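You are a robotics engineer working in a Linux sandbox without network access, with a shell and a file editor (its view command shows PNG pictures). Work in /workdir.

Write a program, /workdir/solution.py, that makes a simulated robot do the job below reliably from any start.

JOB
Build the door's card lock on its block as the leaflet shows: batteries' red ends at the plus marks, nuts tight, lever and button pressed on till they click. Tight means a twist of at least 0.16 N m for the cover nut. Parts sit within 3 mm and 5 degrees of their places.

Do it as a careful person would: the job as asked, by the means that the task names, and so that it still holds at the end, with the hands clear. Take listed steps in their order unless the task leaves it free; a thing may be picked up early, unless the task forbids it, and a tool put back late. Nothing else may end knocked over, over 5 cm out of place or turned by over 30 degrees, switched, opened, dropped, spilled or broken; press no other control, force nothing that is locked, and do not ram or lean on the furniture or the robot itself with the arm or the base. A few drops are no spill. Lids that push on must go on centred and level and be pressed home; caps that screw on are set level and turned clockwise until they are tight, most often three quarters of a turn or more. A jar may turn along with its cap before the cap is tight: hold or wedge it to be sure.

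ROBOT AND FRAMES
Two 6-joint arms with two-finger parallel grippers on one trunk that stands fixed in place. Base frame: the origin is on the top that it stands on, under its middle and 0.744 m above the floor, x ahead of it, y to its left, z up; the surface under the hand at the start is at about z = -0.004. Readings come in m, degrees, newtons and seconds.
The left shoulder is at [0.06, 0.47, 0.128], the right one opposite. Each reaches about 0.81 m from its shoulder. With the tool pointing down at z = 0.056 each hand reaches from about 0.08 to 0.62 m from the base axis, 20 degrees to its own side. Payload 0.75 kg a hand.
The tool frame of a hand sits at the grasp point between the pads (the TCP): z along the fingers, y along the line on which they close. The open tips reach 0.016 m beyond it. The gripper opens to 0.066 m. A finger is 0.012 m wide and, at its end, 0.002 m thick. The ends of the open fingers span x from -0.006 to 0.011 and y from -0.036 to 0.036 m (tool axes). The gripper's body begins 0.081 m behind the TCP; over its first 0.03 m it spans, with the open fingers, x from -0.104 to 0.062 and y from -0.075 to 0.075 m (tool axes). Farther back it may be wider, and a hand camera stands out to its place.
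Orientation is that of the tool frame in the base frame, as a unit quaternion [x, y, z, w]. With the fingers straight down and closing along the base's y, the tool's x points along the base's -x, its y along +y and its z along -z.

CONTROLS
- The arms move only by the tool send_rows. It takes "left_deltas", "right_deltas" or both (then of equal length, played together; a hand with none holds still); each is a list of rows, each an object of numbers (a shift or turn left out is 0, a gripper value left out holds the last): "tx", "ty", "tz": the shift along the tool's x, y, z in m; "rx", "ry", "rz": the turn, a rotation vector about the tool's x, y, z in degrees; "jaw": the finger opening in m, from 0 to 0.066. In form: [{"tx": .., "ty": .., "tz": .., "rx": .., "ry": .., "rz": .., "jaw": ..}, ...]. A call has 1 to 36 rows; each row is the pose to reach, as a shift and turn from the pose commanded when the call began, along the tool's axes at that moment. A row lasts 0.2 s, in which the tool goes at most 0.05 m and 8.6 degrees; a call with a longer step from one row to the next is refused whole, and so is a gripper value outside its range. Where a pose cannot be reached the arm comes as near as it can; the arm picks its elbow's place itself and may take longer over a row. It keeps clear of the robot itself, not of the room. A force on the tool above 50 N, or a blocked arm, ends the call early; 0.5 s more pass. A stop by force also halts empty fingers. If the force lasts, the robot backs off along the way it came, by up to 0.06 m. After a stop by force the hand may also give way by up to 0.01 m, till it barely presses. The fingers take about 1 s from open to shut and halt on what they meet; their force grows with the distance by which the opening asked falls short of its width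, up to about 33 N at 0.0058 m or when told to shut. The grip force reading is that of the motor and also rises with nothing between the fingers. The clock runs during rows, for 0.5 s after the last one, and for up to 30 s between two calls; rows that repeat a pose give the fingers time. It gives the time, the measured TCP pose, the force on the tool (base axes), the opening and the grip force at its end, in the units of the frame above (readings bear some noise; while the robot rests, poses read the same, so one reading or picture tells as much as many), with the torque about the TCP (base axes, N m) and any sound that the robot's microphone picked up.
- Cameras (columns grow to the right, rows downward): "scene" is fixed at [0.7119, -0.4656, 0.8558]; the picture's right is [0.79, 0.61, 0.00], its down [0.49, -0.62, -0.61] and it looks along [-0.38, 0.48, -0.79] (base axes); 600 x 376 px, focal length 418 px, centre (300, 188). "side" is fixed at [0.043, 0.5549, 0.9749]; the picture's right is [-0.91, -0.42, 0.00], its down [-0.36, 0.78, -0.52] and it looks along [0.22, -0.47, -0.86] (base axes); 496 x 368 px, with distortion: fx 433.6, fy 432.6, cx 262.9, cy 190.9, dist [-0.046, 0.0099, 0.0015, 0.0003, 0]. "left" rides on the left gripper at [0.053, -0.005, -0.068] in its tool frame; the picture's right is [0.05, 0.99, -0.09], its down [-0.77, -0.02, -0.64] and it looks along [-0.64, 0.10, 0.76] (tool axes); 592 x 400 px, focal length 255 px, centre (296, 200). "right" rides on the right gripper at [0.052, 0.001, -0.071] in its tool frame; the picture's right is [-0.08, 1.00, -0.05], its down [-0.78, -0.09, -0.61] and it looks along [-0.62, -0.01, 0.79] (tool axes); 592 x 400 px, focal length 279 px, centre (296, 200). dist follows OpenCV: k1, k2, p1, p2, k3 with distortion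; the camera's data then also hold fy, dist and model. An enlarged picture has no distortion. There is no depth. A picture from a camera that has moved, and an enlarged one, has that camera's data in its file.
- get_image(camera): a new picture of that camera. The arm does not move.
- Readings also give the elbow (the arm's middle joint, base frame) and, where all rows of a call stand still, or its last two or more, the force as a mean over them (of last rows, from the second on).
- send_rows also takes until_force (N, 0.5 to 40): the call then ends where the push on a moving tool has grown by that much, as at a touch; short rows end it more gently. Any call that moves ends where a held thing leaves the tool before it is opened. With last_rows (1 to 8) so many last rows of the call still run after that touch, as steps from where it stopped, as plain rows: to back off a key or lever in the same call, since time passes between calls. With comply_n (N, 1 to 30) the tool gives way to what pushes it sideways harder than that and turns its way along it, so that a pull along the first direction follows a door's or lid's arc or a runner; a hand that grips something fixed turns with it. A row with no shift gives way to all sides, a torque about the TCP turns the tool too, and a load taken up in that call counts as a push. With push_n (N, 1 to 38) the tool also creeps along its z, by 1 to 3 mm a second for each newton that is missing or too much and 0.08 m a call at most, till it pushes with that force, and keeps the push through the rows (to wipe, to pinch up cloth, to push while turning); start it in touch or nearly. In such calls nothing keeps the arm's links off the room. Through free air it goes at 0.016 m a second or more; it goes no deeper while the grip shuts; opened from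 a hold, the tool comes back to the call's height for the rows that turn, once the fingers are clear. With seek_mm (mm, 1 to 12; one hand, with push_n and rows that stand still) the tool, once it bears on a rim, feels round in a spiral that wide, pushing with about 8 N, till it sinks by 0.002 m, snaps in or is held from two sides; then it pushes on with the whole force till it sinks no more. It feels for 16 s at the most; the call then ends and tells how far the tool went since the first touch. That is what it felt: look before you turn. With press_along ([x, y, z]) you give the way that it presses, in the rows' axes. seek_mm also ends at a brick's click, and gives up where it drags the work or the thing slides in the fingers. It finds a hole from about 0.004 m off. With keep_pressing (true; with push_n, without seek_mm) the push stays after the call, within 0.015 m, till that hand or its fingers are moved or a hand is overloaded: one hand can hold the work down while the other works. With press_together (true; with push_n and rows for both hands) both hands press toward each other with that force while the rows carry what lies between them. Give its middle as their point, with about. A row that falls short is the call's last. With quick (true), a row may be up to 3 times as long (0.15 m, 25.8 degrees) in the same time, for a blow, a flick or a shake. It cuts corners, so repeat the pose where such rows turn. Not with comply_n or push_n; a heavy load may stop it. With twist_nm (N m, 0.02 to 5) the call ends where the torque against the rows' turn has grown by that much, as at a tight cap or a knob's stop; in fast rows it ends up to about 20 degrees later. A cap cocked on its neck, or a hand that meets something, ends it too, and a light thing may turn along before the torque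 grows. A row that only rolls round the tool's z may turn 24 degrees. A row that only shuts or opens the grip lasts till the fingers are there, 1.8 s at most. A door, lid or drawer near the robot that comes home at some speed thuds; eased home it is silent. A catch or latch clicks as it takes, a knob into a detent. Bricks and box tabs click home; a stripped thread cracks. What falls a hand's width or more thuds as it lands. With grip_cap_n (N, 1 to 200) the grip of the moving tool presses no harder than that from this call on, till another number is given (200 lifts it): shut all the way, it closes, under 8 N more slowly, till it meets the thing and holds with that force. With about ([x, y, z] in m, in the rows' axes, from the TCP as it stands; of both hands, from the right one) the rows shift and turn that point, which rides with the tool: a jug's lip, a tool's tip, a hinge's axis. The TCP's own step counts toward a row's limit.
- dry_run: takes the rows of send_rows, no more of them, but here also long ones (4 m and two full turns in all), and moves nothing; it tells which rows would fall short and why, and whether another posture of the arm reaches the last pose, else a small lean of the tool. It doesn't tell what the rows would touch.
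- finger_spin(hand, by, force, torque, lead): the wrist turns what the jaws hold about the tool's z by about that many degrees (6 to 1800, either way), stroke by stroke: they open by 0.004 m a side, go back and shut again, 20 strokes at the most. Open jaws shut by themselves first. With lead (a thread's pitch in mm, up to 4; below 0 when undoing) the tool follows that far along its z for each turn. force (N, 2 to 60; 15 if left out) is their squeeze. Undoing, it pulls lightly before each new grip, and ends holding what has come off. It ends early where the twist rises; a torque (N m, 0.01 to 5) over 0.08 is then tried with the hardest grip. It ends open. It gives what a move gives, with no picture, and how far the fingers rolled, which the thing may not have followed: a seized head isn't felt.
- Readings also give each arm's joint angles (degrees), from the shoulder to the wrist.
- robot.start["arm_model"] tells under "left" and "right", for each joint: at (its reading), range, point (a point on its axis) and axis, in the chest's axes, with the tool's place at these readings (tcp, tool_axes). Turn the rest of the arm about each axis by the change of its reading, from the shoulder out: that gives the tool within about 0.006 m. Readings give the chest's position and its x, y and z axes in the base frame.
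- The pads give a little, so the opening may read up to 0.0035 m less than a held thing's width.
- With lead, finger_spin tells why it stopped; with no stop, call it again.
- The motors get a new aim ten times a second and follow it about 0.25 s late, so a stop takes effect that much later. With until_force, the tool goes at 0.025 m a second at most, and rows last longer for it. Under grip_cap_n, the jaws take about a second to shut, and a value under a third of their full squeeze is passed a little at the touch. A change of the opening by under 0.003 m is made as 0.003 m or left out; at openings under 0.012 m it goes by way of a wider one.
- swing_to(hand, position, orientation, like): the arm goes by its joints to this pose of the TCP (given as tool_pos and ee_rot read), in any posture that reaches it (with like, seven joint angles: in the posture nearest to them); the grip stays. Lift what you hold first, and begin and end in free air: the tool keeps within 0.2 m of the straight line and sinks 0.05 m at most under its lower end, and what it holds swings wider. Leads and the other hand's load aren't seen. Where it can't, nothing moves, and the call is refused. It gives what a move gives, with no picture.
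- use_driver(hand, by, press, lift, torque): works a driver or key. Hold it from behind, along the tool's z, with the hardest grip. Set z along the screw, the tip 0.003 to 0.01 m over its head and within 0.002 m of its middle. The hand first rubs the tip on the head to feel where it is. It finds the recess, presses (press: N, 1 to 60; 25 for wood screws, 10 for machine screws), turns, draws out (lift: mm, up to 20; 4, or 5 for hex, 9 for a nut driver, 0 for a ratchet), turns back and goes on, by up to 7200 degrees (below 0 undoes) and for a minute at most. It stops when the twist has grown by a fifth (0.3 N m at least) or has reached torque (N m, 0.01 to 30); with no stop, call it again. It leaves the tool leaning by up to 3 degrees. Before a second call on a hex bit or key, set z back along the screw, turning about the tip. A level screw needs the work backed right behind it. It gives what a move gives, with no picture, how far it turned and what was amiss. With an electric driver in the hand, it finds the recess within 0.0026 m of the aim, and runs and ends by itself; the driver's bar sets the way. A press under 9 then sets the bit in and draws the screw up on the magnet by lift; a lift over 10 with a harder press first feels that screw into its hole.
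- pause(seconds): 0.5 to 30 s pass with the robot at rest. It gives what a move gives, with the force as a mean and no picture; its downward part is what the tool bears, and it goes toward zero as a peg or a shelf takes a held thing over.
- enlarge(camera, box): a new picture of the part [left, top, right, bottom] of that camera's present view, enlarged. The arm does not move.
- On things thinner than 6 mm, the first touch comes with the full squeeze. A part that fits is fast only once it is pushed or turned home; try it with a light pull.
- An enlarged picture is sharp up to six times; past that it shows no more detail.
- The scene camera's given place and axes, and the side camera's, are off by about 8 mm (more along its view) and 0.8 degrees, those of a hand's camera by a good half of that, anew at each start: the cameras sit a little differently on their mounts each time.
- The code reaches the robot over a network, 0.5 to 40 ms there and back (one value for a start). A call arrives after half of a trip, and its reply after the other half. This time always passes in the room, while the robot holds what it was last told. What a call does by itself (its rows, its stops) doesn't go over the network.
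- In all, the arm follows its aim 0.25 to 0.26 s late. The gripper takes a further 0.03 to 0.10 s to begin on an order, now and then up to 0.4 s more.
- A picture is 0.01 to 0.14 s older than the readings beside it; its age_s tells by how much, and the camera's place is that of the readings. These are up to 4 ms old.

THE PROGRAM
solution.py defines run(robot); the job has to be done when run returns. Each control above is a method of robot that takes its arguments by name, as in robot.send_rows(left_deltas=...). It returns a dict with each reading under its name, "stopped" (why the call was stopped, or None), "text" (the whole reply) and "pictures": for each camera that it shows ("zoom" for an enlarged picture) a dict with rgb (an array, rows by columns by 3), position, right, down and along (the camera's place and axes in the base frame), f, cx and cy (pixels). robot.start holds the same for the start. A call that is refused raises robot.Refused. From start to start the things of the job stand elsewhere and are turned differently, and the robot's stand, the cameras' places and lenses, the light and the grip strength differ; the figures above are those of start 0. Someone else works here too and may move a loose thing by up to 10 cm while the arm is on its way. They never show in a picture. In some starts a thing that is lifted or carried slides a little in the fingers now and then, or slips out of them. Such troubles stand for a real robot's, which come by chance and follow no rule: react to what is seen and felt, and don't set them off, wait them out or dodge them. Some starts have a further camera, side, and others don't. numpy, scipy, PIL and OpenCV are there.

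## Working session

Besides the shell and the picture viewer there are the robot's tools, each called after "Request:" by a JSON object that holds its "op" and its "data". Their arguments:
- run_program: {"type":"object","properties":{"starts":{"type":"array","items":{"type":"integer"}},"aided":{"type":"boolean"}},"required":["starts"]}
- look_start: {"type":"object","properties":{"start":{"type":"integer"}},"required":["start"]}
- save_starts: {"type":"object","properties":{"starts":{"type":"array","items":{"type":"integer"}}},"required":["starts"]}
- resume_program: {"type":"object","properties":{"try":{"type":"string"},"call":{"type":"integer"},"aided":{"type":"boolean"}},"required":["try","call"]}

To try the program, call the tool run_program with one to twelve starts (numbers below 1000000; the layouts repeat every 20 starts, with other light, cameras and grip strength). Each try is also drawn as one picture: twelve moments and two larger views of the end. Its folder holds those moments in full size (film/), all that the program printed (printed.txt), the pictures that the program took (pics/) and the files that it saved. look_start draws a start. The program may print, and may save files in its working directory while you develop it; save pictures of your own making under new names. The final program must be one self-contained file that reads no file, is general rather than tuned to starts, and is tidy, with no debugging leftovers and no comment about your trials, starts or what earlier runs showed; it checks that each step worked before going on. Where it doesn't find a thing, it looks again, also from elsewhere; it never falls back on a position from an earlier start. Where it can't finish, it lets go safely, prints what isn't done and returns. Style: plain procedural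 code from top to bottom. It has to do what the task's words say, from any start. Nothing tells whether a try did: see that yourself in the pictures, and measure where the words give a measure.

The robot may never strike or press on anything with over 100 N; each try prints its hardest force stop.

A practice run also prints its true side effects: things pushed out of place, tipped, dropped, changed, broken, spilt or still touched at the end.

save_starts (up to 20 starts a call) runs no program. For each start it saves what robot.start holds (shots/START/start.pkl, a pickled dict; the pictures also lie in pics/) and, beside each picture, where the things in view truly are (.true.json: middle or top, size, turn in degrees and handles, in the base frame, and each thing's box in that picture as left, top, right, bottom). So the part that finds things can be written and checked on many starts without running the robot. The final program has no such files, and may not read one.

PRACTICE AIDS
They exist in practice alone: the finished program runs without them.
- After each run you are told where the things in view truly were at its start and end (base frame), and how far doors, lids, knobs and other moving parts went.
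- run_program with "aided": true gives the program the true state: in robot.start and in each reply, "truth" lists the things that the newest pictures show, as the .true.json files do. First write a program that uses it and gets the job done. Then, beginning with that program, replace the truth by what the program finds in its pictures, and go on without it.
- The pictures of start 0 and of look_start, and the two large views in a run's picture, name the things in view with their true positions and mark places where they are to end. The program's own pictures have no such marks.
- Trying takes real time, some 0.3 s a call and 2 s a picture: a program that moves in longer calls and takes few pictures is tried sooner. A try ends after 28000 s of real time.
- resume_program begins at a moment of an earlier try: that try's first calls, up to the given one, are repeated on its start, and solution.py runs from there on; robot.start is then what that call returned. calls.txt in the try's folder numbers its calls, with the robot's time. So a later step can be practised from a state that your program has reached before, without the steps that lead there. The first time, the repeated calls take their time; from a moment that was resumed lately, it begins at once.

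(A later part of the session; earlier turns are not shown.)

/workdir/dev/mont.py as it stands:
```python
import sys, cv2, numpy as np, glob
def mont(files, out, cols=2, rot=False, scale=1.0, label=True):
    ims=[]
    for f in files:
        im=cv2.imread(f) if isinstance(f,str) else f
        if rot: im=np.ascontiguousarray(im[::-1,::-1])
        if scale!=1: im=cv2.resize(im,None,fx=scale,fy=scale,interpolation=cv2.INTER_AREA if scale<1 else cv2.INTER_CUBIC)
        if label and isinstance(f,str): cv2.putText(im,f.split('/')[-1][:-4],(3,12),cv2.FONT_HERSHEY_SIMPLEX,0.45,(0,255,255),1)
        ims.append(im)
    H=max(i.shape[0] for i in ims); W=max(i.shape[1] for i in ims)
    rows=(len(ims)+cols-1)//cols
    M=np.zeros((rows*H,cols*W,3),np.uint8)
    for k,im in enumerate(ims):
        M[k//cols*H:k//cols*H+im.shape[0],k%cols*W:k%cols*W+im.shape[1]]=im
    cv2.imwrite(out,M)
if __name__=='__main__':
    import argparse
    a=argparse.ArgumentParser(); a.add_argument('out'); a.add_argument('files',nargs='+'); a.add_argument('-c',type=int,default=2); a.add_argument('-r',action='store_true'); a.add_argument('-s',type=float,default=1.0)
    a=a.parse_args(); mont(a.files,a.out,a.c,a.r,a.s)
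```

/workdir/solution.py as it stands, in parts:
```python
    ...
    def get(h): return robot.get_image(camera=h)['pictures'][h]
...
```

```bash
cd /workdir && cat src/c_fit.py dev/base.py dev/lib0.py
```

```text
# ---------------------------------------------------------------- fitting shapes to pictures

def prepare(picture):
    """A picture made ready for edge work.  Its tones are evened out so that dark edges count as well."""
    tones = np.sqrt(picture['rgb'].astype(np.float32) / 255 + 0.02)
    return {'rgb': picture['rgb'], 'tones': cv2.GaussianBlur(tones, (0, 0), 0.8), 'f': picture['f'],
            'centre': np.array([picture['cx'] - 0.5, picture['cy'] - 0.5])}


def project(picture, points):
    return picture['centre'] + picture['f'] * points[..., :2] / np.maximum(points[..., 2:], 1e-4)


def sample(image, where):
    where = where.astype(np.float32)
    return cv2.remap(image, where[..., 0], where[..., 1], cv2.INTER_LINEAR, borderMode=cv2.BORDER_REPLICATE)


def seen_edges(body, pose, screens=()):
    """Edge samples that neither the body nor a screen (shape, pose, margin) hides; poses in the camera's frame."""
    points, along, shows = outline(body, inverse(pose)[:3, 3])
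    for other, place, margin in screens:
        back = inverse(place)
        shows[shows] = ~hidden(carry(back @ pose, points[shows]), back[:3, 3], other, margin)
    return points[shows], along[shows], np.flatnonzero(shows)


def in_picture(picture, points, along, border=3):
    """Pixel places and pixel normals of edge samples (camera frame), and which of them lie in the picture."""
    at = project(picture, points)
    way = along[:, :2] - points[:, :2] * along[:, 2:] / np.maximum(points[:, 2:], 1e-4)
    size = np.array(picture['tones'].shape[1::-1])
    inside = (points[:, 2] > 0.01) & (at > border).all(1) & (at < size - 1 - border).all(1)
    return at, unit(way[:, ::-1] * (1, -1)), inside & (np.linalg.norm(way, axis=1) > 0.15)


def find_steps(picture, at, normal, reach):
    """For each sample the three clearest steps in tone along its normal: their offsets (pixels) and clearness (0..1)."""
    offsets = np.arange(-reach - 2, reach + 3)
    comb = at[:, None] + offsets[None, :, None] * normal[:, None]
    side = (normal[:, ::-1] * (1.5, -1.5))[:, None]
    left, middle, right = (sample(picture['tones'], comb + k * side) for k in (-1, 0, 1))
    tones = (left + middle + right) / 3
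    slope = np.linalg.norm(tones[:, 2:] - tones[:, :-2], axis=2)
    skew = np.linalg.norm(right - left, axis=2)[:, 2:-2] / 1.5
    before, peak, after = slope[:, :-2], slope[:, 1:-1], slope[:, 2:]
    clear = peak ** 2 / (peak ** 2 + 0.035 ** 2 + 6 * skew ** 2) * ((peak >= before) & (peak > after))
    exact = offsets[2:-2] + (after - before) / np.maximum(4 * peak - 2 * before - 2 * after, 1e-6)
    best = np.argsort(-clear * (1 - 0.3 * np.abs(offsets[2:-2]) / reach), 1)[:, :3]
    return np.take_along_axis(exact, best, 1), np.take_along_axis(clear, best, 1)


def match_edges(pictures, body, pose, screens, reach):
    """Pairs each seen edge sample with planes through the eye on which it may lie.  reach is in metres."""
    points, along, index = seen_edges(body, pose, screens)
    placed, along = carry(pose, points), along @ pose[:3, :3].T
    free, found = np.ones(len(points), bool), []
    for picture in sorted(pictures, key=lambda p: -p['f']):
        at, normal, use = in_picture(picture, placed, along)
        use &= free
        free &= ~use
        if use.any():
            pixel = placed[use, 2] / picture['f']
            offset, clear = find_steps(picture, at[use], normal[use], int(np.clip(reach / np.median(pixel), 3, 40)))
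            level = (((at[use] - picture['centre']) * normal[use]).sum(1)[:, None] + offset) / picture['f']
            found.append((points[use], normal[use], level, clear, pixel, index[use]))
    return [np.concatenate(column) for column in zip(*found)] if found else None


def misfit(matches, pose, width):
    """Each sample's distance from its likeliest step (m), its weight, and how the distance changes with the pose."""
    points, normal, level, clear, pixel, _ = matches
    placed = carry(pose, points)
    distance = (normal * placed[:, :2]).sum(1)[:, None] - level * placed[:, 2:]
    width = np.maximum(width, 0.9 * pixel)[:, None]
    weight = clear / (1 + (distance / width) ** 2) ** 2
    rows, best = np.arange(len(points)), weight.argmax(1)
    slope = np.c_[normal, -level[rows, best]]
    return distance[rows, best], weight[rows, best], np.c_[slope, np.cross(placed - pose[:3, 3], slope)]


def stiffness(spread, degrees, lean_degrees=None, up=EZ):
    """How firmly a pose is expected: within spread (m) and degrees, and with its own limit for leaning from up."""
    lean_degrees = degrees if lean_degrees is None else lean_degrees
    K = np.zeros((6, 6))
    K[:3, :3] = np.eye(3) / spread ** 2
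    K[3:, 3:] = np.outer(up, up) / np.radians(degrees) ** 2 + (np.eye(3) - np.outer(up, up)) / np.radians(lean_degrees) ** 2
    return K


def fit(pictures, body, pose, screens=(), reach=3 * MM, prior=None, expected=None):
    """Draws a pose (camera frame) onto the edges in pictures from one viewpoint.

    Gives the pose, the share of its edges that were found, and how firmly they fix it."""
    prior = stiffness(0.02, 20) if prior is None else prior
    expected = pose if expected is None else expected
    weight, firmness = np.zeros(1), np.zeros((6, 6))
    for width in np.geomspace(reach / 2, 0.15 * MM, 4):
        matches = match_edges(pictures, body, pose, screens, 2.2 * width)
        if matches is None or len(matches[0]) < 12:
            return pose, 0.0, np.zeros((6, 6))
        noise = np.maximum(2.5 * matches[4], 1.5 * width)
        for _ in range(5):
            distance, weight, slope = misfit(matches, pose, width)
            pull = slope.T * (weight / noise ** 2)
            firmness = pull @ slope
            pose = nudge(pose, np.linalg.solve(firmness + prior, prior @ gap(pose, expected) - pull @ distance))
    return pose, misfit(matches, pose, 0.35 * MM)[1].mean(), firmness


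def flatten(picture, ground, half, cell):
    """The picture's tones on a square of the ground plane (its pose in the camera's frame), and where there are any."""
    n = int(half / cell)
    from_cells = np.c_[ground[:3, :2] * cell, carry(ground, (-n * cell, -n * cell, 0))]
    warp = np.array([[picture['f'], 0, picture['centre'][0]], [0, picture['f'], picture['centre'][1]], [0, 0, 1]]) @ from_cells
    blur = 0.4 * cell * picture['f'] / max(ground[2, 3], 0.03)
    tones = cv2.GaussianBlur(picture['tones'], (0, 0), blur) if blur > 0.6 else picture['tones']
    flags, size = cv2.INTER_LINEAR | cv2.WARP_INVERSE_MAP, (2 * n + 1, 2 * n + 1)
    covered = cv2.warpPerspective(np.ones(tones.shape[:2], np.float32), warp, size, flags=flags)
    return cv2.warpPerspective(tones, warp, size, flags=flags, borderMode=cv2.BORDER_REPLICATE), covered > 0.99


def grain(tones, covered):
    """The direction of the edges at each place, as a vector at twice their angle and up to 1 long."""
    gx, gy = cv2.Sobel(tones, -1, 1, 0, scale=0.25), cv2.Sobel(tones, -1, 0, 1, scale=0.25)
    moments = np.dstack([(gx * gx - gy * gy).sum(2), 2 * (gx * gy).sum(2), (gx * gx + gy * gy).sum(2)])
    moments = cv2.GaussianBlur(moments, (0, 0), 0.6)
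    return cv2.GaussianBlur(moments[..., :2] / (moments[..., 2:] + 0.05 ** 2) * covered[..., None], (0, 0), 0.7)


def cast(points, along, ground, cell):
    """Edge samples (camera frame) thrown onto the ground plane: their cells and their grain."""
    back = inverse(ground)
    eye, ends = back[:3, 3], carry(back, np.stack([points, points + along * 1e-4]))
    ends = (eye + (ends - eye) * (eye[2] / np.maximum(eye[2] - ends[..., 2:], 1e-3)))[..., :2] / cell
    way = unit(ends[1] - ends[0])
    return np.round(ends[0]).astype(int), np.c_[way[:, 1] ** 2 - way[:, 0] ** 2, -2 * way[:, 0] * way[:, 1]]


def match_grain(field, cells, pattern, n):
    """How well the pattern at these cells fits the field, for every shift of up to n cells from its middle."""
    middle = len(field) // 2
    keep = (np.abs(cells) <= middle - n).all(1)
    if keep.sum() < 8:
        return np.zeros((2 * n + 1, 2 * n + 1), np.float32)
    cells, low, high = cells[keep], cells[keep].min(0), cells[keep].max(0)
    stamp = np.zeros((*(high - low + 1)[::-1], 2), np.float32)
    np.add.at(stamp, tuple((cells - low).T[::-1]), pattern[keep] / len(cells))
    window = field[middle - n + low[1]:middle + n + high[1] + 1, middle - n + low[0]:middle + n + high[0] + 1]
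    return cv2.matchTemplate(window, stamp, cv2.TM_CCORR)


def search(picture, body, poses, ground, radius, cell, screens=(), keep=4):
    """The best few of these poses (camera frame), each slid by up to radius along the ground plane."""
    stamps = []
    for pose in poses:
        points, along, _ = seen_edges(body, pose, screens)
        points, along = carry(pose, points), along @ pose[:3, :3].T
        use = in_picture(picture, points, along, -0.5 * radius * picture['f'] / max(pose[2, 3], 0.05))[2]
        if use.sum() >= 8:
            stamps.append((pose, *cast(points[use], along[use], ground, cell)))
    if not stamps:
        return []
    n = int(radius / cell)
    half = min(max(np.abs(cells).max() for _, cells, _ in stamps) + n + 2, 450) * cell
    field, peaks = grain(*flatten(picture, ground, half, cell)), []
    for pose, cells, pattern in stamps:
        score = match_grain(field, cells, pattern, n)
        rows, columns = np.nonzero(score >= cv2.dilate(score, np.ones((5, 5), np.uint8)))
        for i in np.argsort(-score[rows, columns])[:keep]:
            slide = ground[:3, :2] @ (columns[i] - n, rows[i] - n) * cell
            peaks.append((score[rows[i], columns[i]], shift(slide) @ pose))
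    return sorted(peaks, key=lambda peak: -peak[0])[:keep]

import sys, pickle, json, glob, time
sys.path.insert(0,'/workdir/dev')
for _f in sorted(glob.glob('/workdir/src/[a-c]_*.py')): exec(compile(open(_f).read(),_f,'exec'))
from mont import mont
np.set_printoptions(precision=2,suppress=True,linewidth=200)
def campose(p): 
    R=np.stack([p['right'],p['down'],p['along']],1); u,_,v=np.linalg.svd(R); return frame(u@v,p['position'])
def overlay(pic, items, screens=(), scale=1.0, rot=True):
    im=cv2.cvtColor(pic['rgb'],cv2.COLOR_RGB2BGR); im=cv2.resize(im,None,fx=scale,fy=scale,interpolation=cv2.INTER_CUBIC)
    cols=[(255,0,255),(0,255,255),(255,255,0),(0,128,255),(0,255,0)]
    for k,(body,pose) in enumerate(items):
        P,A,_=seen_edges(body,pose,screens); P=carry(pose,P); at=(project(pic,P)+0.5)*scale-0.5
        for u,z in zip(at,P[:,2]):
            if z>0 and np.abs(u).max()<5000: cv2.circle(im,(int(round(u[0]*16)),int(round(u[1]*16))),12,cols[k%5],-1,cv2.LINE_AA,4)
    return np.ascontiguousarray(im[::-1,::-1]) if rot else im
def rectify(pic,pose,x0,x1,y0,y1,z,res):
    xs=np.arange(x0,x1,res); ys=np.arange(y1,y0,-res); X,Y=np.meshgrid(xs,ys)
    P=carry(pose,np.stack([X,Y,0*X+z],-1)*MM); 
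    u=project(pic,P).astype(np.float32)
    return cv2.remap(cv2.cvtColor(pic['rgb'],cv2.COLOR_RGB2BGR),u[...,0],u[...,1],cv2.INTER_CUBIC)
def grid(im,x0,x1,y0,y1,res,step):
    im=im.copy()
    for x in np.arange(np.ceil(x0/step)*step,x1,step):
        u=int(round((x-x0)/res)); im[:,u:u+1]=(im[:,u:u+1]*0.6+np.array([255,0,0])*0.4).astype(np.uint8); cv2.putText(im,f'{x:g}',(u+1,10),0,0.33,(0,0,255),1)
    for y in np.arange(np.ceil(y0/step)*step,y1,step):
        v=int(round((y1-y)/res)); im[v:v+1]=(im[v:v+1]*0.6+np.array([255,0,0])*0.4).astype(np.uint8); cv2.putText(im,f'{y:g}',(0,v-1),0,0.33,(0,0,255),1)
    return im
def calibrate(make, P, free, views, rounds=(1.0,0.6,0.35,0.25,0.2), verbose=True):
    """views: list of [pictures, pose, screens]"""
    P=dict(P)
    for width in rounds:
        width*=MM
        body=make(P); H=np.eye(len(free))/2.0**2; g=np.zeros(len(free)); sc=[]
        alts=[]
        for k in free:
            Q=dict(P); Q[k]+=0.01; b=make(Q)
            if len(b['edges'])!=len(body['edges']): Q[k]-=0.02; alts.append((make(Q),-0.01))
            else: alts.append((b,0.01))
        for v in views:
            v[1],s,_=fit(v[0],body,v[1],v[2],reach=3*width); sc.append(s)
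            m=match_edges(v[0],body,v[1],v[2],2.5*width)
            if m is None or s<0.2: continue
            d,w,J=misfit(m,v[1],width); eye=inverse(v[1])[:3,3]; p0=outline(body,eye)[0][m[5]]
            A=np.stack([(((outline(b,eye)[0][m[5]]-p0)@v[1][:3,:3].T)*J[:,:3]).sum(1)/e for b,e in alts],1)
            W=w/(2*m[4])**2
            JJ=(J.T*W)@J+stiffness(0.02,20); JA=(J.T*W)@A
            H+=(A.T*W)@A-JA.T@np.linalg.solve(JJ,JA); g+=(A.T*W)@d-JA.T@np.linalg.solve(JJ,(J.T*W)@d)
        st=-np.linalg.solve(H,g)
        for k,x in zip(free,st): P[k]+=float(x)
    if verbose:
        sd=np.sqrt(np.diag(np.linalg.inv(H)))
        print('share',np.round(np.percentile(sc,[0,25,50,100]),2),len(sc),' '.join(f'{k}={P[k]:.2f}({s:.2f})' for k,s in zip(free,sd)))
    return P
def finger_screen(cam_in_tool, opening=0.066):
    pcs=[]
    for s in (1,-1):
        o=opening/2
        N=np.array([[0,-s,0,-o+0.006],[0,0,1,0.021],[0,0,-1,0.09],[1,0,0.17,0.014],[-1,0,0.17,0.014],[0,s,0.75,o+0.022]])
        pcs.append({'edges':np.zeros((0,14)),'planes':N,'slack':0})
    return [(shape(*pcs),inverse(cam_in_tool),0)]
def toolpose(r,h): return frame(Rotation.from_quat(r[h+'_ee_rot']).as_matrix(),r[h+'_tool_pos'])
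import numpy as np, cv2, pickle, json
from scipy.spatial.transform import Rotation as Rot

def pose(r, h):
    return np.array(r[h+'_tool_pos']), Rot.from_quat(r[h+'_ee_rot']).as_matrix()

def save(name, pic):
    cv2.imwrite(name+'.png', cv2.cvtColor(pic['rgb'], cv2.COLOR_RGB2BGR))

DOWN = np.array([[-1.,0,0],[0,1,0],[0,0,-1]])

def proj(p, X):
    d = np.asarray(X) - p['position']
    z = d @ p['along']
    return np.stack([p['cx'] + p['f']*(d@p['right'])/z, p['cy'] + p['f']*(d@p['down'])/z], -1)
def Rz(a): return Rot.from_euler('z', a, degrees=True).as_matrix()
def Ry(a): return Rot.from_euler('y', a, degrees=True).as_matrix()
def Rx(a): return Rot.from_euler('x', a, degrees=True).as_matrix()
def cam_in_tool(r, h):
    p, R = pose(r, h); c = r['pictures'][h]
    return R.T @ (c['position'] - p), R.T @ np.stack([c['right'], c['down'], c['along']], 1)
def swing(robot, h, p, R):
    return robot.swing_to(hand=h, position=[float(v) for v in p], orientation=[float(v) for v in Rot.from_matrix(R).as_quat()])
def zoom(robot, h, uv, k):
    w, hh = 592/k, 400/k
    x = min(max(uv[0]-w/2, 0), 592-w); y = min(max(uv[1]-hh/2, 0), 400-hh)
    return robot.enlarge(camera=h, box=[float(x), float(y), float(x+w), float(y+hh)])

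SH={'left':np.array([0.06,0.47,0.1279]),'right':np.array([0.06,-0.47,0.1279])}
SG={'left':-1,'right':1}
L1=np.hypot(0.06,0.3); A1=np.degrees(np.arctan2(0.06,0.3)); L2=0.3; L3=0.1997
def fk(h,q):
    s=SG[h]; B=Rz(s*q[0]); F=B@Ry(q[1]+q[2]); R=F@Rz(s*q[3])@Ry(q[4])@Rz(s*q[5])
    return SH[h]+B@Ry(q[1]+A1)[:,2]*L1+F[:,2]*L2+R[:,2]*L3, R
def ik(h,p,R):
    s=SG[h]; w=p-R[:,2]*L3-SH[h]; az=np.degrees(np.arctan2(w[1],w[0])); r=np.hypot(w[0],w[1]); d=np.linalg.norm(w)
    if d>L1+L2: return None
    a=np.degrees(np.arctan2(r,w[2])); b=np.degrees(np.arccos((L1*L1+d*d-L2*L2)/(2*L1*d))); c=np.degrees(np.arccos((L2*L2+d*d-L1*L1)/(2*L2*d)))
    q2=a-b-A1; q3=a+c-q2
    M=(Rz(az)@Ry(q2+q3)).T@R
    q5=np.degrees(np.arccos(M[2,2])); q4=np.degrees(np.arctan2(M[1,2],M[0,2])); q6=np.degrees(np.arctan2(M[2,1],-M[2,0]))
    return np.array([s*az,q2,q3,s*q4,q5,s*q6])
def joints(r,h): return np.delete(np.array(r[h+'_joint angles']),2)
def rows_for(Pc,Rc,poses):
    out=[]
    for P,R in poses:
        out.append(dict(zip(('tx','ty','tz','rx','ry','rz'),map(float,np.r_[Rc.T@(P-Pc),Rot.from_matrix(Rc.T@R).as_rotvec(degrees=True)]))))
    return out
def strip(r): return {k:v for k,v in r.items() if k not in('text','truth')}
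```

```bash
cd /workdir && cat dev/m2.py dev/k1.py solution.py dev/mont.py
```

```text
exec(open('/workdir/dev/base.py').read())
P=dict(L=293,W=55,t=2,hx=-55,hs=8.6,s1=-136,s2=136,sd=9,sh=30,td=5,th=43,bx=-102,bd=6,bh=40,mx=-11,my=14,cx=25,cy=18,h1=54,h2=121,pd=4,ph=7,pt=9,ptd=2,H=40,r=1.5,ox=0)
def make(P):
    g=type('o',(),P)
    pcs=[box(g.ox,0,340,110,-g.t-g.H,-g.t,g.r),box(0,0,g.L,g.W,-g.t,0),patch(g.hx,0,g.hs,g.hs,0),disc(g.bx,0,g.bd,0,g.bh,rims='bottom')]
    for x in (g.s1,g.s2): pcs+=[disc(x,0,g.sd,0,g.sh),disc(x,0,g.td,g.sh,g.th,rims='')]
    for x,y in ((g.mx,g.my),(g.mx,-g.my),(g.cx,g.cy),(g.cx,-g.cy),(g.h1,0),(g.h2,0)): pcs+=[disc(x,y,g.pd,0,g.ph,rims='bottom'),round_hole(x,y,g.ptd,g.pt)]
    return shape(*pcs)
body=make(P); print(len(body['edges']))
raw=[]
for st in (0,1,2):
    s,log,pics=pickle.load(open(f'runs/009_start{st}/ident.pkl','rb'))
    t=[t for t in s['truth'] if t['name']=='lock block'][0]
    B=shift(t['centre'][0],t['centre'][1],t['foot_top_z'][0]+0.042)@turn(EZ,t['yaw'])
    for i,p in pics: raw.append(((9,st,i),log[i][0],log[i][3],[p],B))
s,log,pics=pickle.load(open(f'runs/010_start0/ident.pkl','rb')); B=shift(0.412,0.048,0.049)@turn(EZ,-87)
for i,(h,r,ps) in enumerate(pics):
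    if i%5<3: raw.append(((10,0,i),h,r,ps,B))
for i,(j,q,r,p) in enumerate(log):
    if p is not None: raw.append(((11,0,i),'left',r,[p],B))
views=[]; t0=time.time()
for key,h,r,ps,B in raw:
    C=campose(ps[0]); X=inverse(C)@B; scr=finger_screen(inverse(toolpose(r,h))@C); pp=[prepare(p) for p in ps]
    near=X@shift(np.clip(inverse(X)[0,3],-0.15,0.15),0,0)
    best=None
    for sc,Y in search(pp[0],body,[near@turn(EZ,a)@inverse(near)@X for a in range(-8,9,2)],near,0.035,2*MM,scr,4):
        o=fit(pp,body,Y,scr,reach=8*MM)
        if best is None or o[1]>best[1]: best=o
    views.append([pp,best[0],scr,key,h,r,C,B,best[1]])
print(time.time()-t0,len(views),np.percentile([v[8] for v in views],[0,5,25,50,100]))
P=calibrate(make,P,[k for k in P if k not in('bh','th','ph','ptd','pt','t','r')],views,(1.5,1,0.6,0.4,0.25,0.2))
pickle.dump((P,views),open('dev/blockviews.pkl','wb'))
body=make(P)
V=[v for v in views if v[3][0]==10]
mont([overlay(V[i][0][j],[(body,V[i][1])],V[i][2]) for i,j in ((3,2),(4,1),(0,2),(5,2))],'v/a.png',2)
exec(open('/workdir/dev/base.py').read())
from lib0 import fk, ik, joints, SH, SG
from scipy.optimize import least_squares
P,views=pickle.load(open('dev/blockviews.pkl','rb'))
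exec(open('dev/m2.py').read().split('\n',2)[2].split('body=make')[0]); body=make(P)
D=[]
for v in views:
    X,s,F=fit(v[0],body,v[1],v[2],reach=1*MM)
    if s>0.55: D.append((v[3],v[4],joints(v[5],v[4]),v[6],X,v[7],toolpose(v[5],v[4]),v[5]))
pickle.dump(D,open('dev/kin.pkl','wb'))
for st in (0,1,2):
  for h in ('left','right'):
    for grp in ((0,27),(27,54),(81,108),(108,135)):
        L=[d for d in D if d[0][0]==9 and d[0][1]==st and d[1]==h and grp[0]<=d[0][2]<grp[1]]
        if not L: continue
        G=np.array([gap(d[3],d[5]@inverse(d[4])) for d in L]); G[:,:3]*=1000; G[:,3:]=np.degrees(G[:,3:])
        print(st,h,len(L),L[0][2],G.mean(0),G.std(0))
for d in D:
    if d[0][0]==10:
        G=gap(d[3],d[5]@inverse(d[4])); print(d[0],d[1],d[2],G[:3]*1000,np.degrees(G[3:]))
print('ramp')
for d in D:
    if d[0][0]==11:
        Tt=d[5]@inverse(d[4])@inverse(d[3])@d[6]; G=gap(d[6],Tt); print(d[0][2],d[2],G[:3]*1000,np.degrees(G[3:]))
import numpy as np, cv2, pickle, json
from scipy.spatial.transform import Rotation as Rot

def pose(r, h):
    return np.array(r[h+'_tool_pos']), Rot.from_quat(r[h+'_ee_rot']).as_matrix()

def save(name, pic):
    cv2.imwrite(name+'.png', cv2.cvtColor(pic['rgb'], cv2.COLOR_RGB2BGR))

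DOWN = np.array([[-1.,0,0],[0,1,0],[0,0,-1]])

def proj(p, X):
    d = np.asarray(X) - p['position']
    z = d @ p['along']
    return np.stack([p['cx'] + p['f']*(d@p['right'])/z, p['cy'] + p['f']*(d@p['down'])/z], -1)
def Rz(a): return Rot.from_euler('z', a, degrees=True).as_matrix()
def Ry(a): return Rot.from_euler('y', a, degrees=True).as_matrix()
def Rx(a): return Rot.from_euler('x', a, degrees=True).as_matrix()
def cam_in_tool(r, h):
    p, R = pose(r, h); c = r['pictures'][h]
    return R.T @ (c['position'] - p), R.T @ np.stack([c['right'], c['down'], c['along']], 1)
def swing(robot, h, p, R):
    return robot.swing_to(hand=h, position=[float(v) for v in p], orientation=[float(v) for v in Rot.from_matrix(R).as_quat()])
def zoom(robot, h, uv, k):
    w, hh = 592/k, 400/k
    x = min(max(uv[0]-w/2, 0), 592-w); y = min(max(uv[1]-hh/2, 0), 400-hh)
    return robot.enlarge(camera=h, box=[float(x), float(y), float(x+w), float(y+hh)])

SH={'left':np.array([0.06,0.47,0.1279]),'right':np.array([0.06,-0.47,0.1279])}
SG={'left':-1,'right':1}
L1=np.hypot(0.06,0.3); A1=np.degrees(np.arctan2(0.06,0.3)); L2=0.3; L3=0.1997
def fk(h,q):
    s=SG[h]; B=Rz(s*q[0]); F=B@Ry(q[1]+q[2]); R=F@Rz(s*q[3])@Ry(q[4])@Rz(s*q[5])
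    return SH[h]+B@Ry(q[1]+A1)[:,2]*L1+F[:,2]*L2+R[:,2]*L3, R
def ik(h,p,R):
    s=SG[h]; w=p-R[:,2]*L3-SH[h]; az=np.degrees(np.arctan2(w[1],w[0])); r=np.hypot(w[0],w[1]); d=np.linalg.norm(w)
    if d>L1+L2: return None
    a=np.degrees(np.arctan2(r,w[2])); b=np.degrees(np.arccos((L1*L1+d*d-L2*L2)/(2*L1*d))); c=np.degrees(np.arccos((L2*L2+d*d-L1*L1)/(2*L2*d)))
    q2=a-b-A1; q3=a+c-q2
    M=(Rz(az)@Ry(q2+q3)).T@R
    q5=np.degrees(np.arccos(M[2,2])); q4=np.degrees(np.arctan2(M[1,2],M[0,2])); q6=np.degrees(np.arctan2(M[2,1],-M[2,0]))
    return np.array([s*az,q2,q3,s*q4,q5,s*q6])
def joints(r,h): return np.delete(np.array(r[h+'_joint angles']),2)
def rows_for(Pc,Rc,poses):
    out=[]
    for P,R in poses:
        out.append(dict(zip(('tx','ty','tz','rx','ry','rz'),map(float,np.r_[Rc.T@(P-Pc),Rot.from_matrix(Rc.T@R).as_rotvec(degrees=True)]))))
    return out
def strip(r): return {k:v for k,v in r.items() if k not in('text','truth')}
def ok(h,p,R):
    q=ik(h,p+[0,0,0.01],R)
    return q is not None and -100<q[1]<65 and 20<q[2]<170 and abs(q[3])<100 and 10<q[4]<120 and abs(q[5])<170
def run(robot):
    r0=robot.start; rng=np.random.default_rng(1)
    C = {h: cam_in_tool(r0, h) for h in ('left','right')}
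    T={t['name']:t for t in r0['truth']}; B=np.array(T['lock block']['centre'])
    park = {'left': np.array([0.22,0.38,0.25]), 'right': np.array([0.22,-0.38,0.25])}
    F=[];K=[];V=[]
    def get(h): return robot.get_image(camera=h)['pictures'][h]
    def aim(h,X,R,dist,v=-0.35):
        cp,cR=C[h]; ray=cR@np.array([0,v,1.]); ray/=np.linalg.norm(ray)
        return X-R@(cp+ray*dist)
    def go(h,p,R):
        try: swing(robot,h,p+[0,0,0.008],R)
        except robot.Refused as e: print('refused',p); return None
        return robot.pause(seconds=0.5)
    for h,o,sg in (('left','right',1),('right','left',-1)):
        swing(robot,o,park[o],DOWN); swing(robot,h,np.array([0.25,0.33*sg,0.2]),DOWN)
        for jaw in (0.066,0.05,0.035,0.02,0.008,0.0,0.066):
            r=robot.send_rows(**{h+'_deltas':[{'jaw':jaw}]*3}); p=get(h)
            F.append((h,strip(r),[p,zoom(robot,h,(296,200),2)['pictures']['zoom']]))
        n=0
        while n<14:
            p=np.array([rng.uniform(0.18,0.42),B[1]+sg*rng.uniform(0.0,0.36),rng.uniform(0.17,0.28)])
            d=B-p; R=Rz(np.degrees(np.arctan2(d[1],d[0]))+rng.uniform(-60,60))@Rx(rng.uniform(-15,15))@Ry(rng.uniform(-25,25))@DOWN
            cp,cR=C[h]; x=(R@cR).T@(B-p-R@cp)
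            if not ok(h,p,R) or abs(x[0]/x[2])>0.6 or not -0.6<x[1]/x[2]<-0.2: continue
            r=go(h,p,R)
            if r: K.append((h,strip(r),[get(h)])); n+=1
        seen=set()
        tg=[(t['name'],np.array(t['centre']),3.5 if max(t['size'])<0.06 else 2.2,t) for t in r0['truth'] if t['name'] not in ('lock block','lock cover')]
        for nm,xs in (('lock block',(-0.12,-0.05,0.02,0.12)),('lock cover',(-0.11,0,0.11))):
            t=T[nm]; tg+=[(nm+str(x),np.array([*t['centre'][:2],t['foot_top_z'][0]+0.045])+Rz(t['yaw'])@[x,0,0],3.0,t) for x in xs]
        for nm,X,k,t in tg:
            if (X[1]>0)!=(sg>0) or nm in seen: continue
            seen.add(nm); n=0
            for trial in range(200):
                R=Rz(-60*sg+rng.uniform(-110,110)+60*sg*(X[0]>0.42))@Ry(rng.uniform(-30,25))@DOWN
                p=aim(h,X,R,0.16+0.03*(nm=='square spindle'))
                if not ok(h,p,R) or p[2]<0.125 or p[0]>0.46 or p[0]<0.16: continue
                r=go(h,p,R)
                if not r: continue
                pic=get(h); V.append((nm,t,h,strip(r),[pic,zoom(robot,h,proj(pic,X),k)['pictures']['zoom']])); n+=1
                if n==3: break
    pickle.dump((r0,F,K,V),open('cal.pkl','wb'))
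import sys, cv2, numpy as np, glob
def mont(files, out, cols=2, rot=False, scale=1.0, label=True):
    ims=[]
    for f in files:
        im=cv2.imread(f) if isinstance(f,str) else f
        if rot: im=np.ascontiguousarray(im[::-1,::-1])
        if scale!=1: im=cv2.resize(im,None,fx=scale,fy=scale,interpolation=cv2.INTER_AREA if scale<1 else cv2.INTER_CUBIC)
        if label and isinstance(f,str): cv2.putText(im,f.split('/')[-1][:-4],(3,12),cv2.FONT_HERSHEY_SIMPLEX,0.45,(0,255,255),1)
        ims.append(im)
    H=max(i.shape[0] for i in ims); W=max(i.shape[1] for i in ims)
    rows=(len(ims)+cols-1)//cols
    M=np.zeros((rows*H,cols*W,3),np.uint8)
    for k,im in enumerate(ims):
        M[k//cols*H:k//cols*H+im.shape[0],k%cols*W:k%cols*W+im.shape[1]]=im
    cv2.imwrite(out,M)
if __name__=='__main__':
    import argparse
    a=argparse.ArgumentParser(); a.add_argument('out'); a.add_argument('files',nargs='+'); a.add_argument('-c',type=int,default=2); a.add_argument('-r',action='store_true'); a.add_argument('-s',type=float,default=1.0)
    a=a.parse_args(); mont(a.files,a.out,a.c,a.r,a.s)
```

```bash
cd /workdir && cat > dev/t.py <<'E'
exec(open('/workdir/dev/base.py').read())
s,F,K,V=pickle.load(open('runs/011_start2/cal.pkl','rb'))
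print(len(F),len(K),len(V),[v[0] for v in V][::3])
ims=[cv2.cvtColor(F[i][2][0]['rgb'],cv2.COLOR_RGB2BGR) for i in (0,2,4,5)]
mont(ims,'v/a.png',2,rot=False,scale=1.3)
E
python3 dev/t.py
```

```text
14 28 24 ['square spindle', 'lock block-0.12', 'lock cover0.11', 'lock block-0.05', 'lock block0.02', 'lock block0.12', 'lock cover-0.11', 'lock cover0']
```

View /workdir/v/a.png

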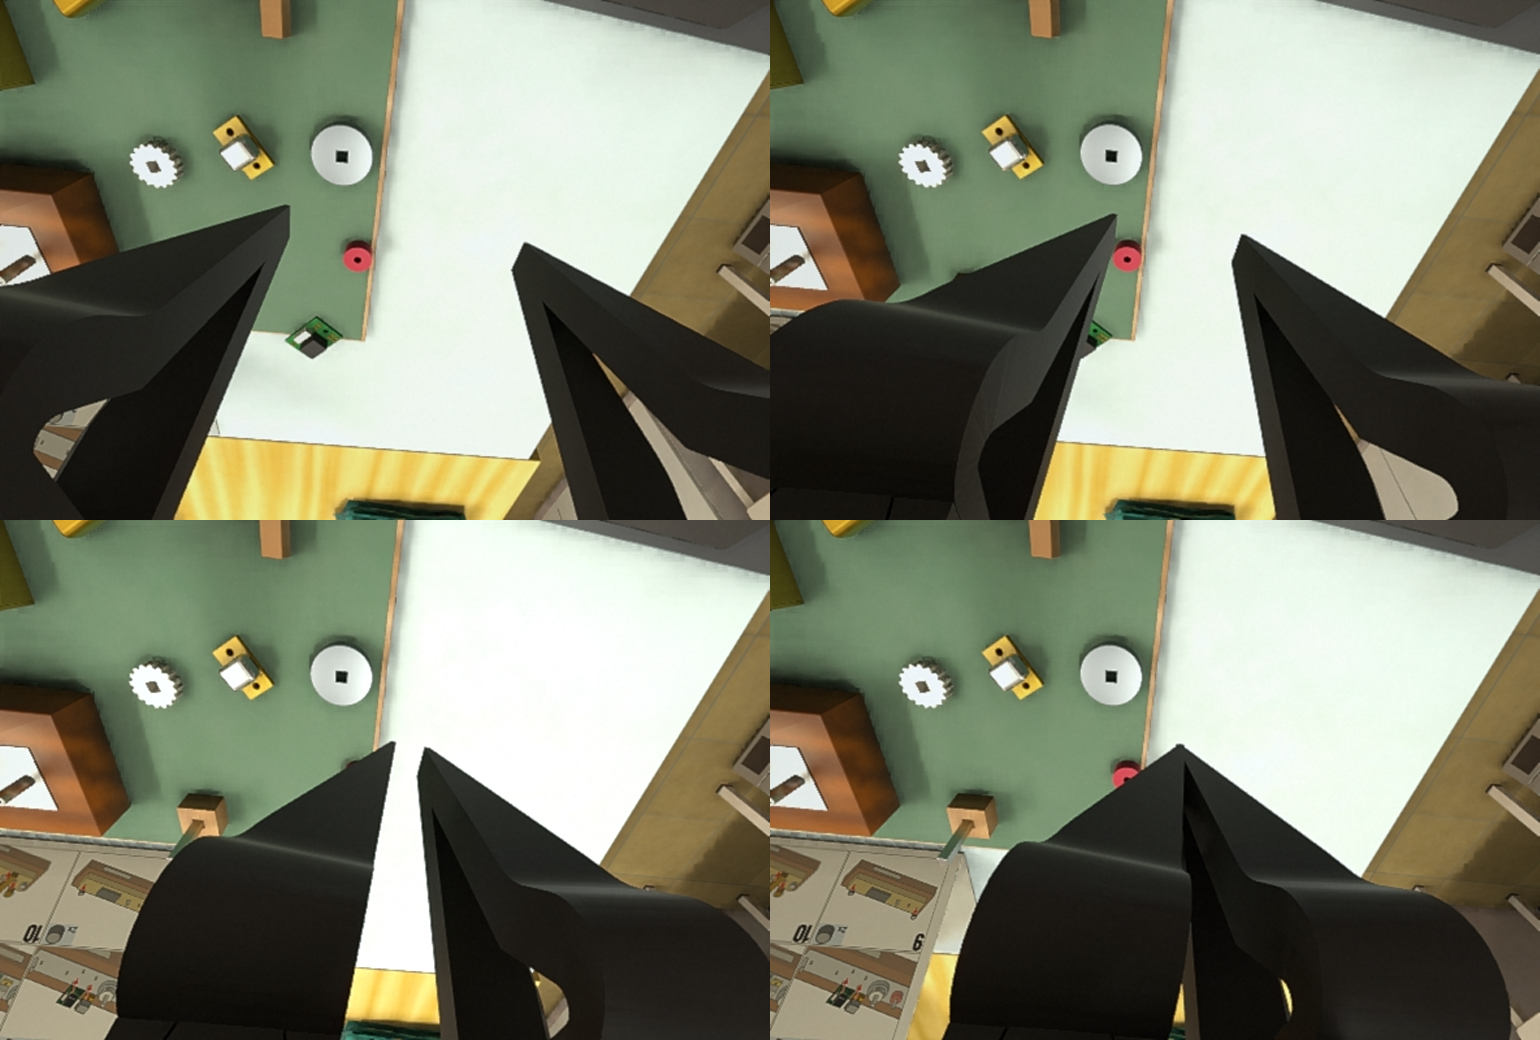

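```bash
cd /workdir && cat > dev/t.py <<'E'
exec(open('/workdir/dev/base.py').read())
ims=[]
for st in (2,8,13,6):
    s,F,K,V=pickle.load(open(f'runs/011_start{st}/cal.pkl','rb'))
    print(len(F),len(K),len(V),[v[0] for v in V][::3])
    ims+=[cv2.cvtColor(v[4][1]['rgb'],cv2.COLOR_RGB2BGR) for v in V if v[0]=='square spindle']
mont(ims,'v/a.png',3,rot=True,scale=0.8)
E
python3 dev/t.py
```

```text
14 28 24 ['square spindle', 'lock block-0.12', 'lock cover0.11', 'lock block-0.05', 'lock block0.02', 'lock block0.12', 'lock cover-0.11', 'lock cover0']
14 28 24 ['square spindle', 'lock block-0.12', 'lock block-0.05', 'lock block0.02', 'lock cover0', 'lock cover0.11', 'lock block0.12', 'lock cover-0.11']
14 28 24 ['square spindle', 'lock block-0.12', 'lock block-0.05', 'lock block0.02', 'lock cover-0.11', 'lock cover0', 'lock block0.12', 'lock cover0.11']
14 28 24 ['square spindle', 'lock block-0.12', 'lock block-0.05', 'lock cover0', 'lock cover0.11', 'lock block0.02', 'lock block0.12', 'lock cover-0.11']
```

View /workdir/v/a.png

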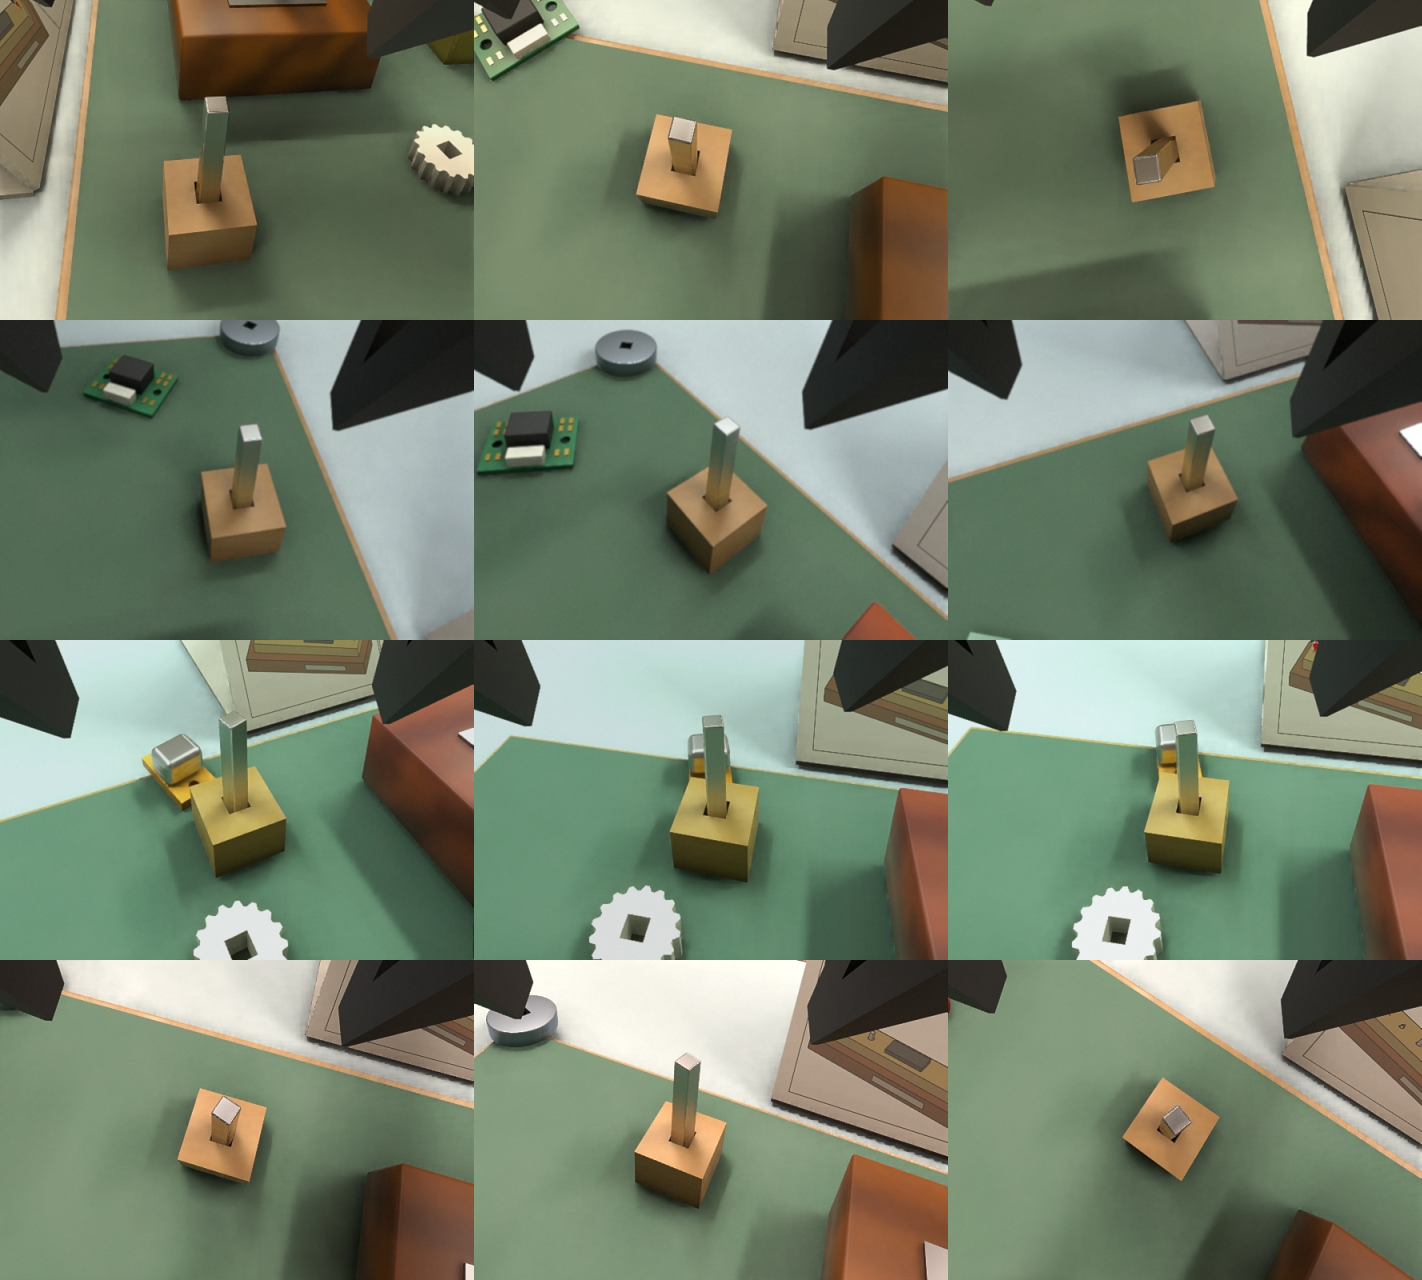

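Request:
{"op": "save_starts", "data": {"starts": [20,21,22,23,24,25,26,27,28,29,30,31,32,33,34,35,36,37,38,39]}}

```text
shots/20: start.pkl, pics/000_scene.true.json, pics/000_right.true.json, pics/000_left.true.json, pics/000_side.true.json
shots/21: start.pkl, pics/000_scene.true.json, pics/000_right.true.json, pics/000_left.true.json, pics/000_side.true.json
shots/22: start.pkl, pics/000_scene.true.json, pics/000_right.true.json, pics/000_left.true.json, pics/000_side.true.json
shots/23: start.pkl, pics/000_scene.true.json, pics/000_right.true.json, pics/000_left.true.json, pics/000_side.true.json
shots/24: start.pkl, pics/000_scene.true.json, pics/000_right.true.json, pics/000_left.true.json, pics/000_side.true.json
shots/25: start.pkl, pics/000_scene.true.json, pics/000_right.true.json, pics/000_left.true.json, pics/000_side.true.json
shots/26: start.pkl, pics/000_scene.true.json, pics/000_right.true.json, pics/000_left.true.json, pics/000_side.true.json
shots/27: start.pkl, pics/000_scene.true.json, pics/000_right.true.json, pics/000_left.true.json, pics/000_side.true.json
shots/28: start.pkl, pics/000_scene.true.json, pics/000_right.true.json, pics/000_left.true.json, pics/000_side.true.json
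shots/29: start.pkl, pics/000_scene.true.json, pics/000_right.true.json, pics/000_left.true.json, pics/000_side.true.json
shots/30: start.pkl, pics/000_scene.true.json, pics/000_right.true.json, pics/000_left.true.json, pics/000_side.true.json
shots/31: start.pkl, pics/000_scene.true.json, pics/000_right.true.json, pics/000_left.true.json, pics/000_side.true.json
shots/32: start.pkl, pics/000_scene.true.json, pics/000_right.true.json, pics/000_left.true.json, pics/000_side.true.json
shots/33: start.pkl, pics/000_scene.true.json, pics/000_right.true.json, pics/000_left.true.json, pics/000_side.true.json
shots/34: start.pkl, pics/000_scene.true.json, pics/000_right.true.json, pics/000_left.true.json, pics/000_side.true.json
shots/35: start.pkl, pics/000_scene.true.json, pics/000_right.true.json, pics/000_left.true.json, pics/000_side.true.json
shots/36: start.pkl, pics/000_scene.true.json, pics/000_right.true.json, pics/000_left.true.json, pics/000_side.true.json
shots/37: start.pkl, pics/000_scene.true.json, pics/000_right.true.json, pics/000_left.true.json, pics/000_side.true.json
shots/38: start.pkl, pics/000_scene.true.json, pics/000_right.true.json, pics/000_left.true.json, pics/000_side.true.json
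shots/39: start.pkl, pics/000_scene.true.json, pics/000_right.true.json, pics/000_left.true.json, pics/000_side.true.json
```

```bash
cd /workdir && cat > dev/tr.py <<'E'
import json,glob,numpy as np
def truth(st):
    T={}
    for f in glob.glob(f'/workdir/shots/{st}/pics/*.true.json'):
        j=json.load(open(f)); j=j if isinstance(j,list) else j.get('things',j)
        for t in j: T[t['name']]=t
    return T
if __name__=='__main__':
    for st in (0,20,6,26,3,23):
        T=truth(st); print(st,'; '.join(f"{k[:10]} {t['centre'][0]:.2f},{t['centre'][1]:.2f} y{t.get('yaw',0):.0f}"+(f" t{t['tilt']:.0f}" if t.get('tilt',0)>3 else '') for k,t in sorted(T.items())))
    for st in range(40):
        T=truth(st); print(st,len(T),'; '.join(f"{k} t{t['tilt']:.0f}" for k,t in sorted(T.items()) if t.get('tilt',0)>3))
E
python3 dev/tr.py
```

```text
0 battery ho 0.24,-0.26 y-178; bolt bush 0.46,0.38 y87; bolt butto 0.39,-0.38 y86; clutch whe 0.47,0.34 y-128; cover nut 0.33,-0.38 y45 t126; lock batte 0.20,-0.04 y-137 t11; lock block 0.41,0.05 y-87; lock cover 0.28,0.04 y98; lock lever 0.17,0.27 y-60 t23; lock motor 0.33,0.25 y-178; reader cir 0.22,0.40 y-77; spring cas 0.40,0.45 y-47 t17; square spi 0.43,0.30 y-14
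20 battery ho 0.24,-0.26 y-178; bolt bush 0.46,0.38 y87; bolt butto 0.39,-0.38 y86; clutch whe 0.47,0.34 y-128; cover nut 0.33,-0.37 y5 t90; lock batte 0.20,-0.04 y-137 t11; lock block 0.41,0.05 y-87; lock cover 0.28,0.04 y98; lock lever 0.17,0.27 y-59 t23; lock motor 0.33,0.25 y-178; reader cir 0.22,0.40 y-77; spring cas 0.40,0.45 y-47 t17; square spi 0.43,0.30 y-14
6 battery ho 0.35,-0.42 y-31 t12; bolt bush 0.41,0.39 y-125; bolt butto 0.23,-0.40 y-15 t80; clutch whe 0.15,0.05 y-68; cover nut 0.14,-0.30 y-46; lock batte 0.28,-0.27 y146 t11; lock block 0.36,0.01 y-94; lock cover 0.21,0.02 y86; lock lever 0.18,0.31 y60 t16; lock motor 0.27,0.22 y160; reader cir 0.32,0.36 y-38; spring cas 0.49,0.38 y-26; square spi 0.42,0.24 y-22
26 battery ho 0.35,-0.42 y-31 t12; bolt bush 0.41,0.39 y-125; bolt butto 0.24,-0.40 y39 t95; clutch whe 0.15,0.05 y-68; cover nut 0.14,-0.30 y-46; lock batte 0.28,-0.27 y146 t11; lock block 0.36,0.01 y-94; lock cover 0.21,0.02 y86; lock lever 0.18,0.31 y60 t16; lock motor 0.27,0.22 y160; reader cir 0.32,0.36 y-38; spring cas 0.49,0.38 y-26; square spi 0.42,0.24 y-22
3 battery ho 0.25,-0.35 y-5 t17; bolt bush 0.39,0.45 y37; bolt butto 0.38,-0.25 y48; clutch whe 0.44,0.25 y-142; cover nut 0.28,-0.28 y143; lock batte 0.24,-0.14 y105 t11; lock block 0.41,0.03 y-97; lock cover 0.27,0.05 y83; lock lever 0.24,0.32 y-110 t23; lock motor 0.23,0.20 y-9; reader cir 0.38,0.37 y168; spring cas 0.47,0.40 y-66; square spi 0.49,0.27 y-142
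23 battery ho 0.25,-0.35 y-5 t17; bolt bush 0.39,0.45 y37; bolt butto 0.38,-0.25 y48; clutch whe 0.44,0.25 y-142; cover nut 0.28,-0.28 y143; lock batte 0.24,-0.14 y105 t11; lock block 0.41,0.03 y-97; lock cover 0.27,0.05 y83; lock lever 0.24,0.32 y-109 t23; lock motor 0.23,0.20 y-9; reader cir 0.38,0.37 y168; spring cas 0.47,0.40 y-66; square spi 0.49,0.27 y-142
0 13 cover nut t126; lock battery t11; lock lever t23; spring cassette t17
1 13 lock battery t11; spring cassette t26
2 13 lock lever t16
3 13 battery holder t17; lock battery t11; lock lever t23
4 13 lock battery t11; lock lever t16; spring cassette t17
5 13 lock battery t11; lock lever t23
6 13 battery holder t12; bolt button t80; lock battery t11; lock lever t16
7 13 battery holder t11; lock battery t174; lock lever t6; reader circuit t22
8 13 lock battery t146
9 13 lock battery t11; lock lever t16
10 13 battery holder t12; lock battery t11; reader circuit t16
11 13 battery holder t10; lock battery t11; lock lever t8
12 13 lock battery t11; lock lever t16; reader circuit t16
13 13 lock battery t11; lock lever t16
14 13 lock battery t11; lock lever t23
15 13 battery holder t11; lock battery t11
16 13 battery holder t10; lock battery t11; reader circuit t26
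17 13 lock battery t11; lock lever t23
18 12 lock battery t11; lock lever t16
19 13 battery holder t10; bolt bush t36; lock battery t11; lock lever t16; reader circuit t13
20 13 cover nut t90; lock battery t11; lock lever t23; spring cassette t17
21 13 lock battery t11; spring cassette t26
22 13 lock lever t16
23 13 battery holder t17; lock battery t11; lock lever t23
24 13 lock battery t11; lock lever t16; spring cassette t17
25 13 lock battery t11; lock lever t23
26 13 battery holder t12; bolt button t95; lock battery t11; lock lever t16
27 13 battery holder t11; lock battery t173; lock lever t6; reader circuit t22
28 13 lock battery t117
29 13 lock battery t11; lock lever t16
30 13 battery holder t12; lock battery t11; reader circuit t16
31 13 battery holder t10; lock battery t11; lock lever t8
32 13 lock battery t11; lock lever t16; reader circuit t16
33 13 lock battery t11; lock lever t16
34 13 lock battery t11; lock lever t24
35 13 battery holder t11; lock battery t11
36 13 battery holder t10; lock battery t11; reader circuit t26
37 13 lock battery t11; lock lever t24
38 13 lock battery t11; lock lever t16
39 13 battery holder t10; bolt bush t38; lock battery t11; lock lever t16; reader circuit t13
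```

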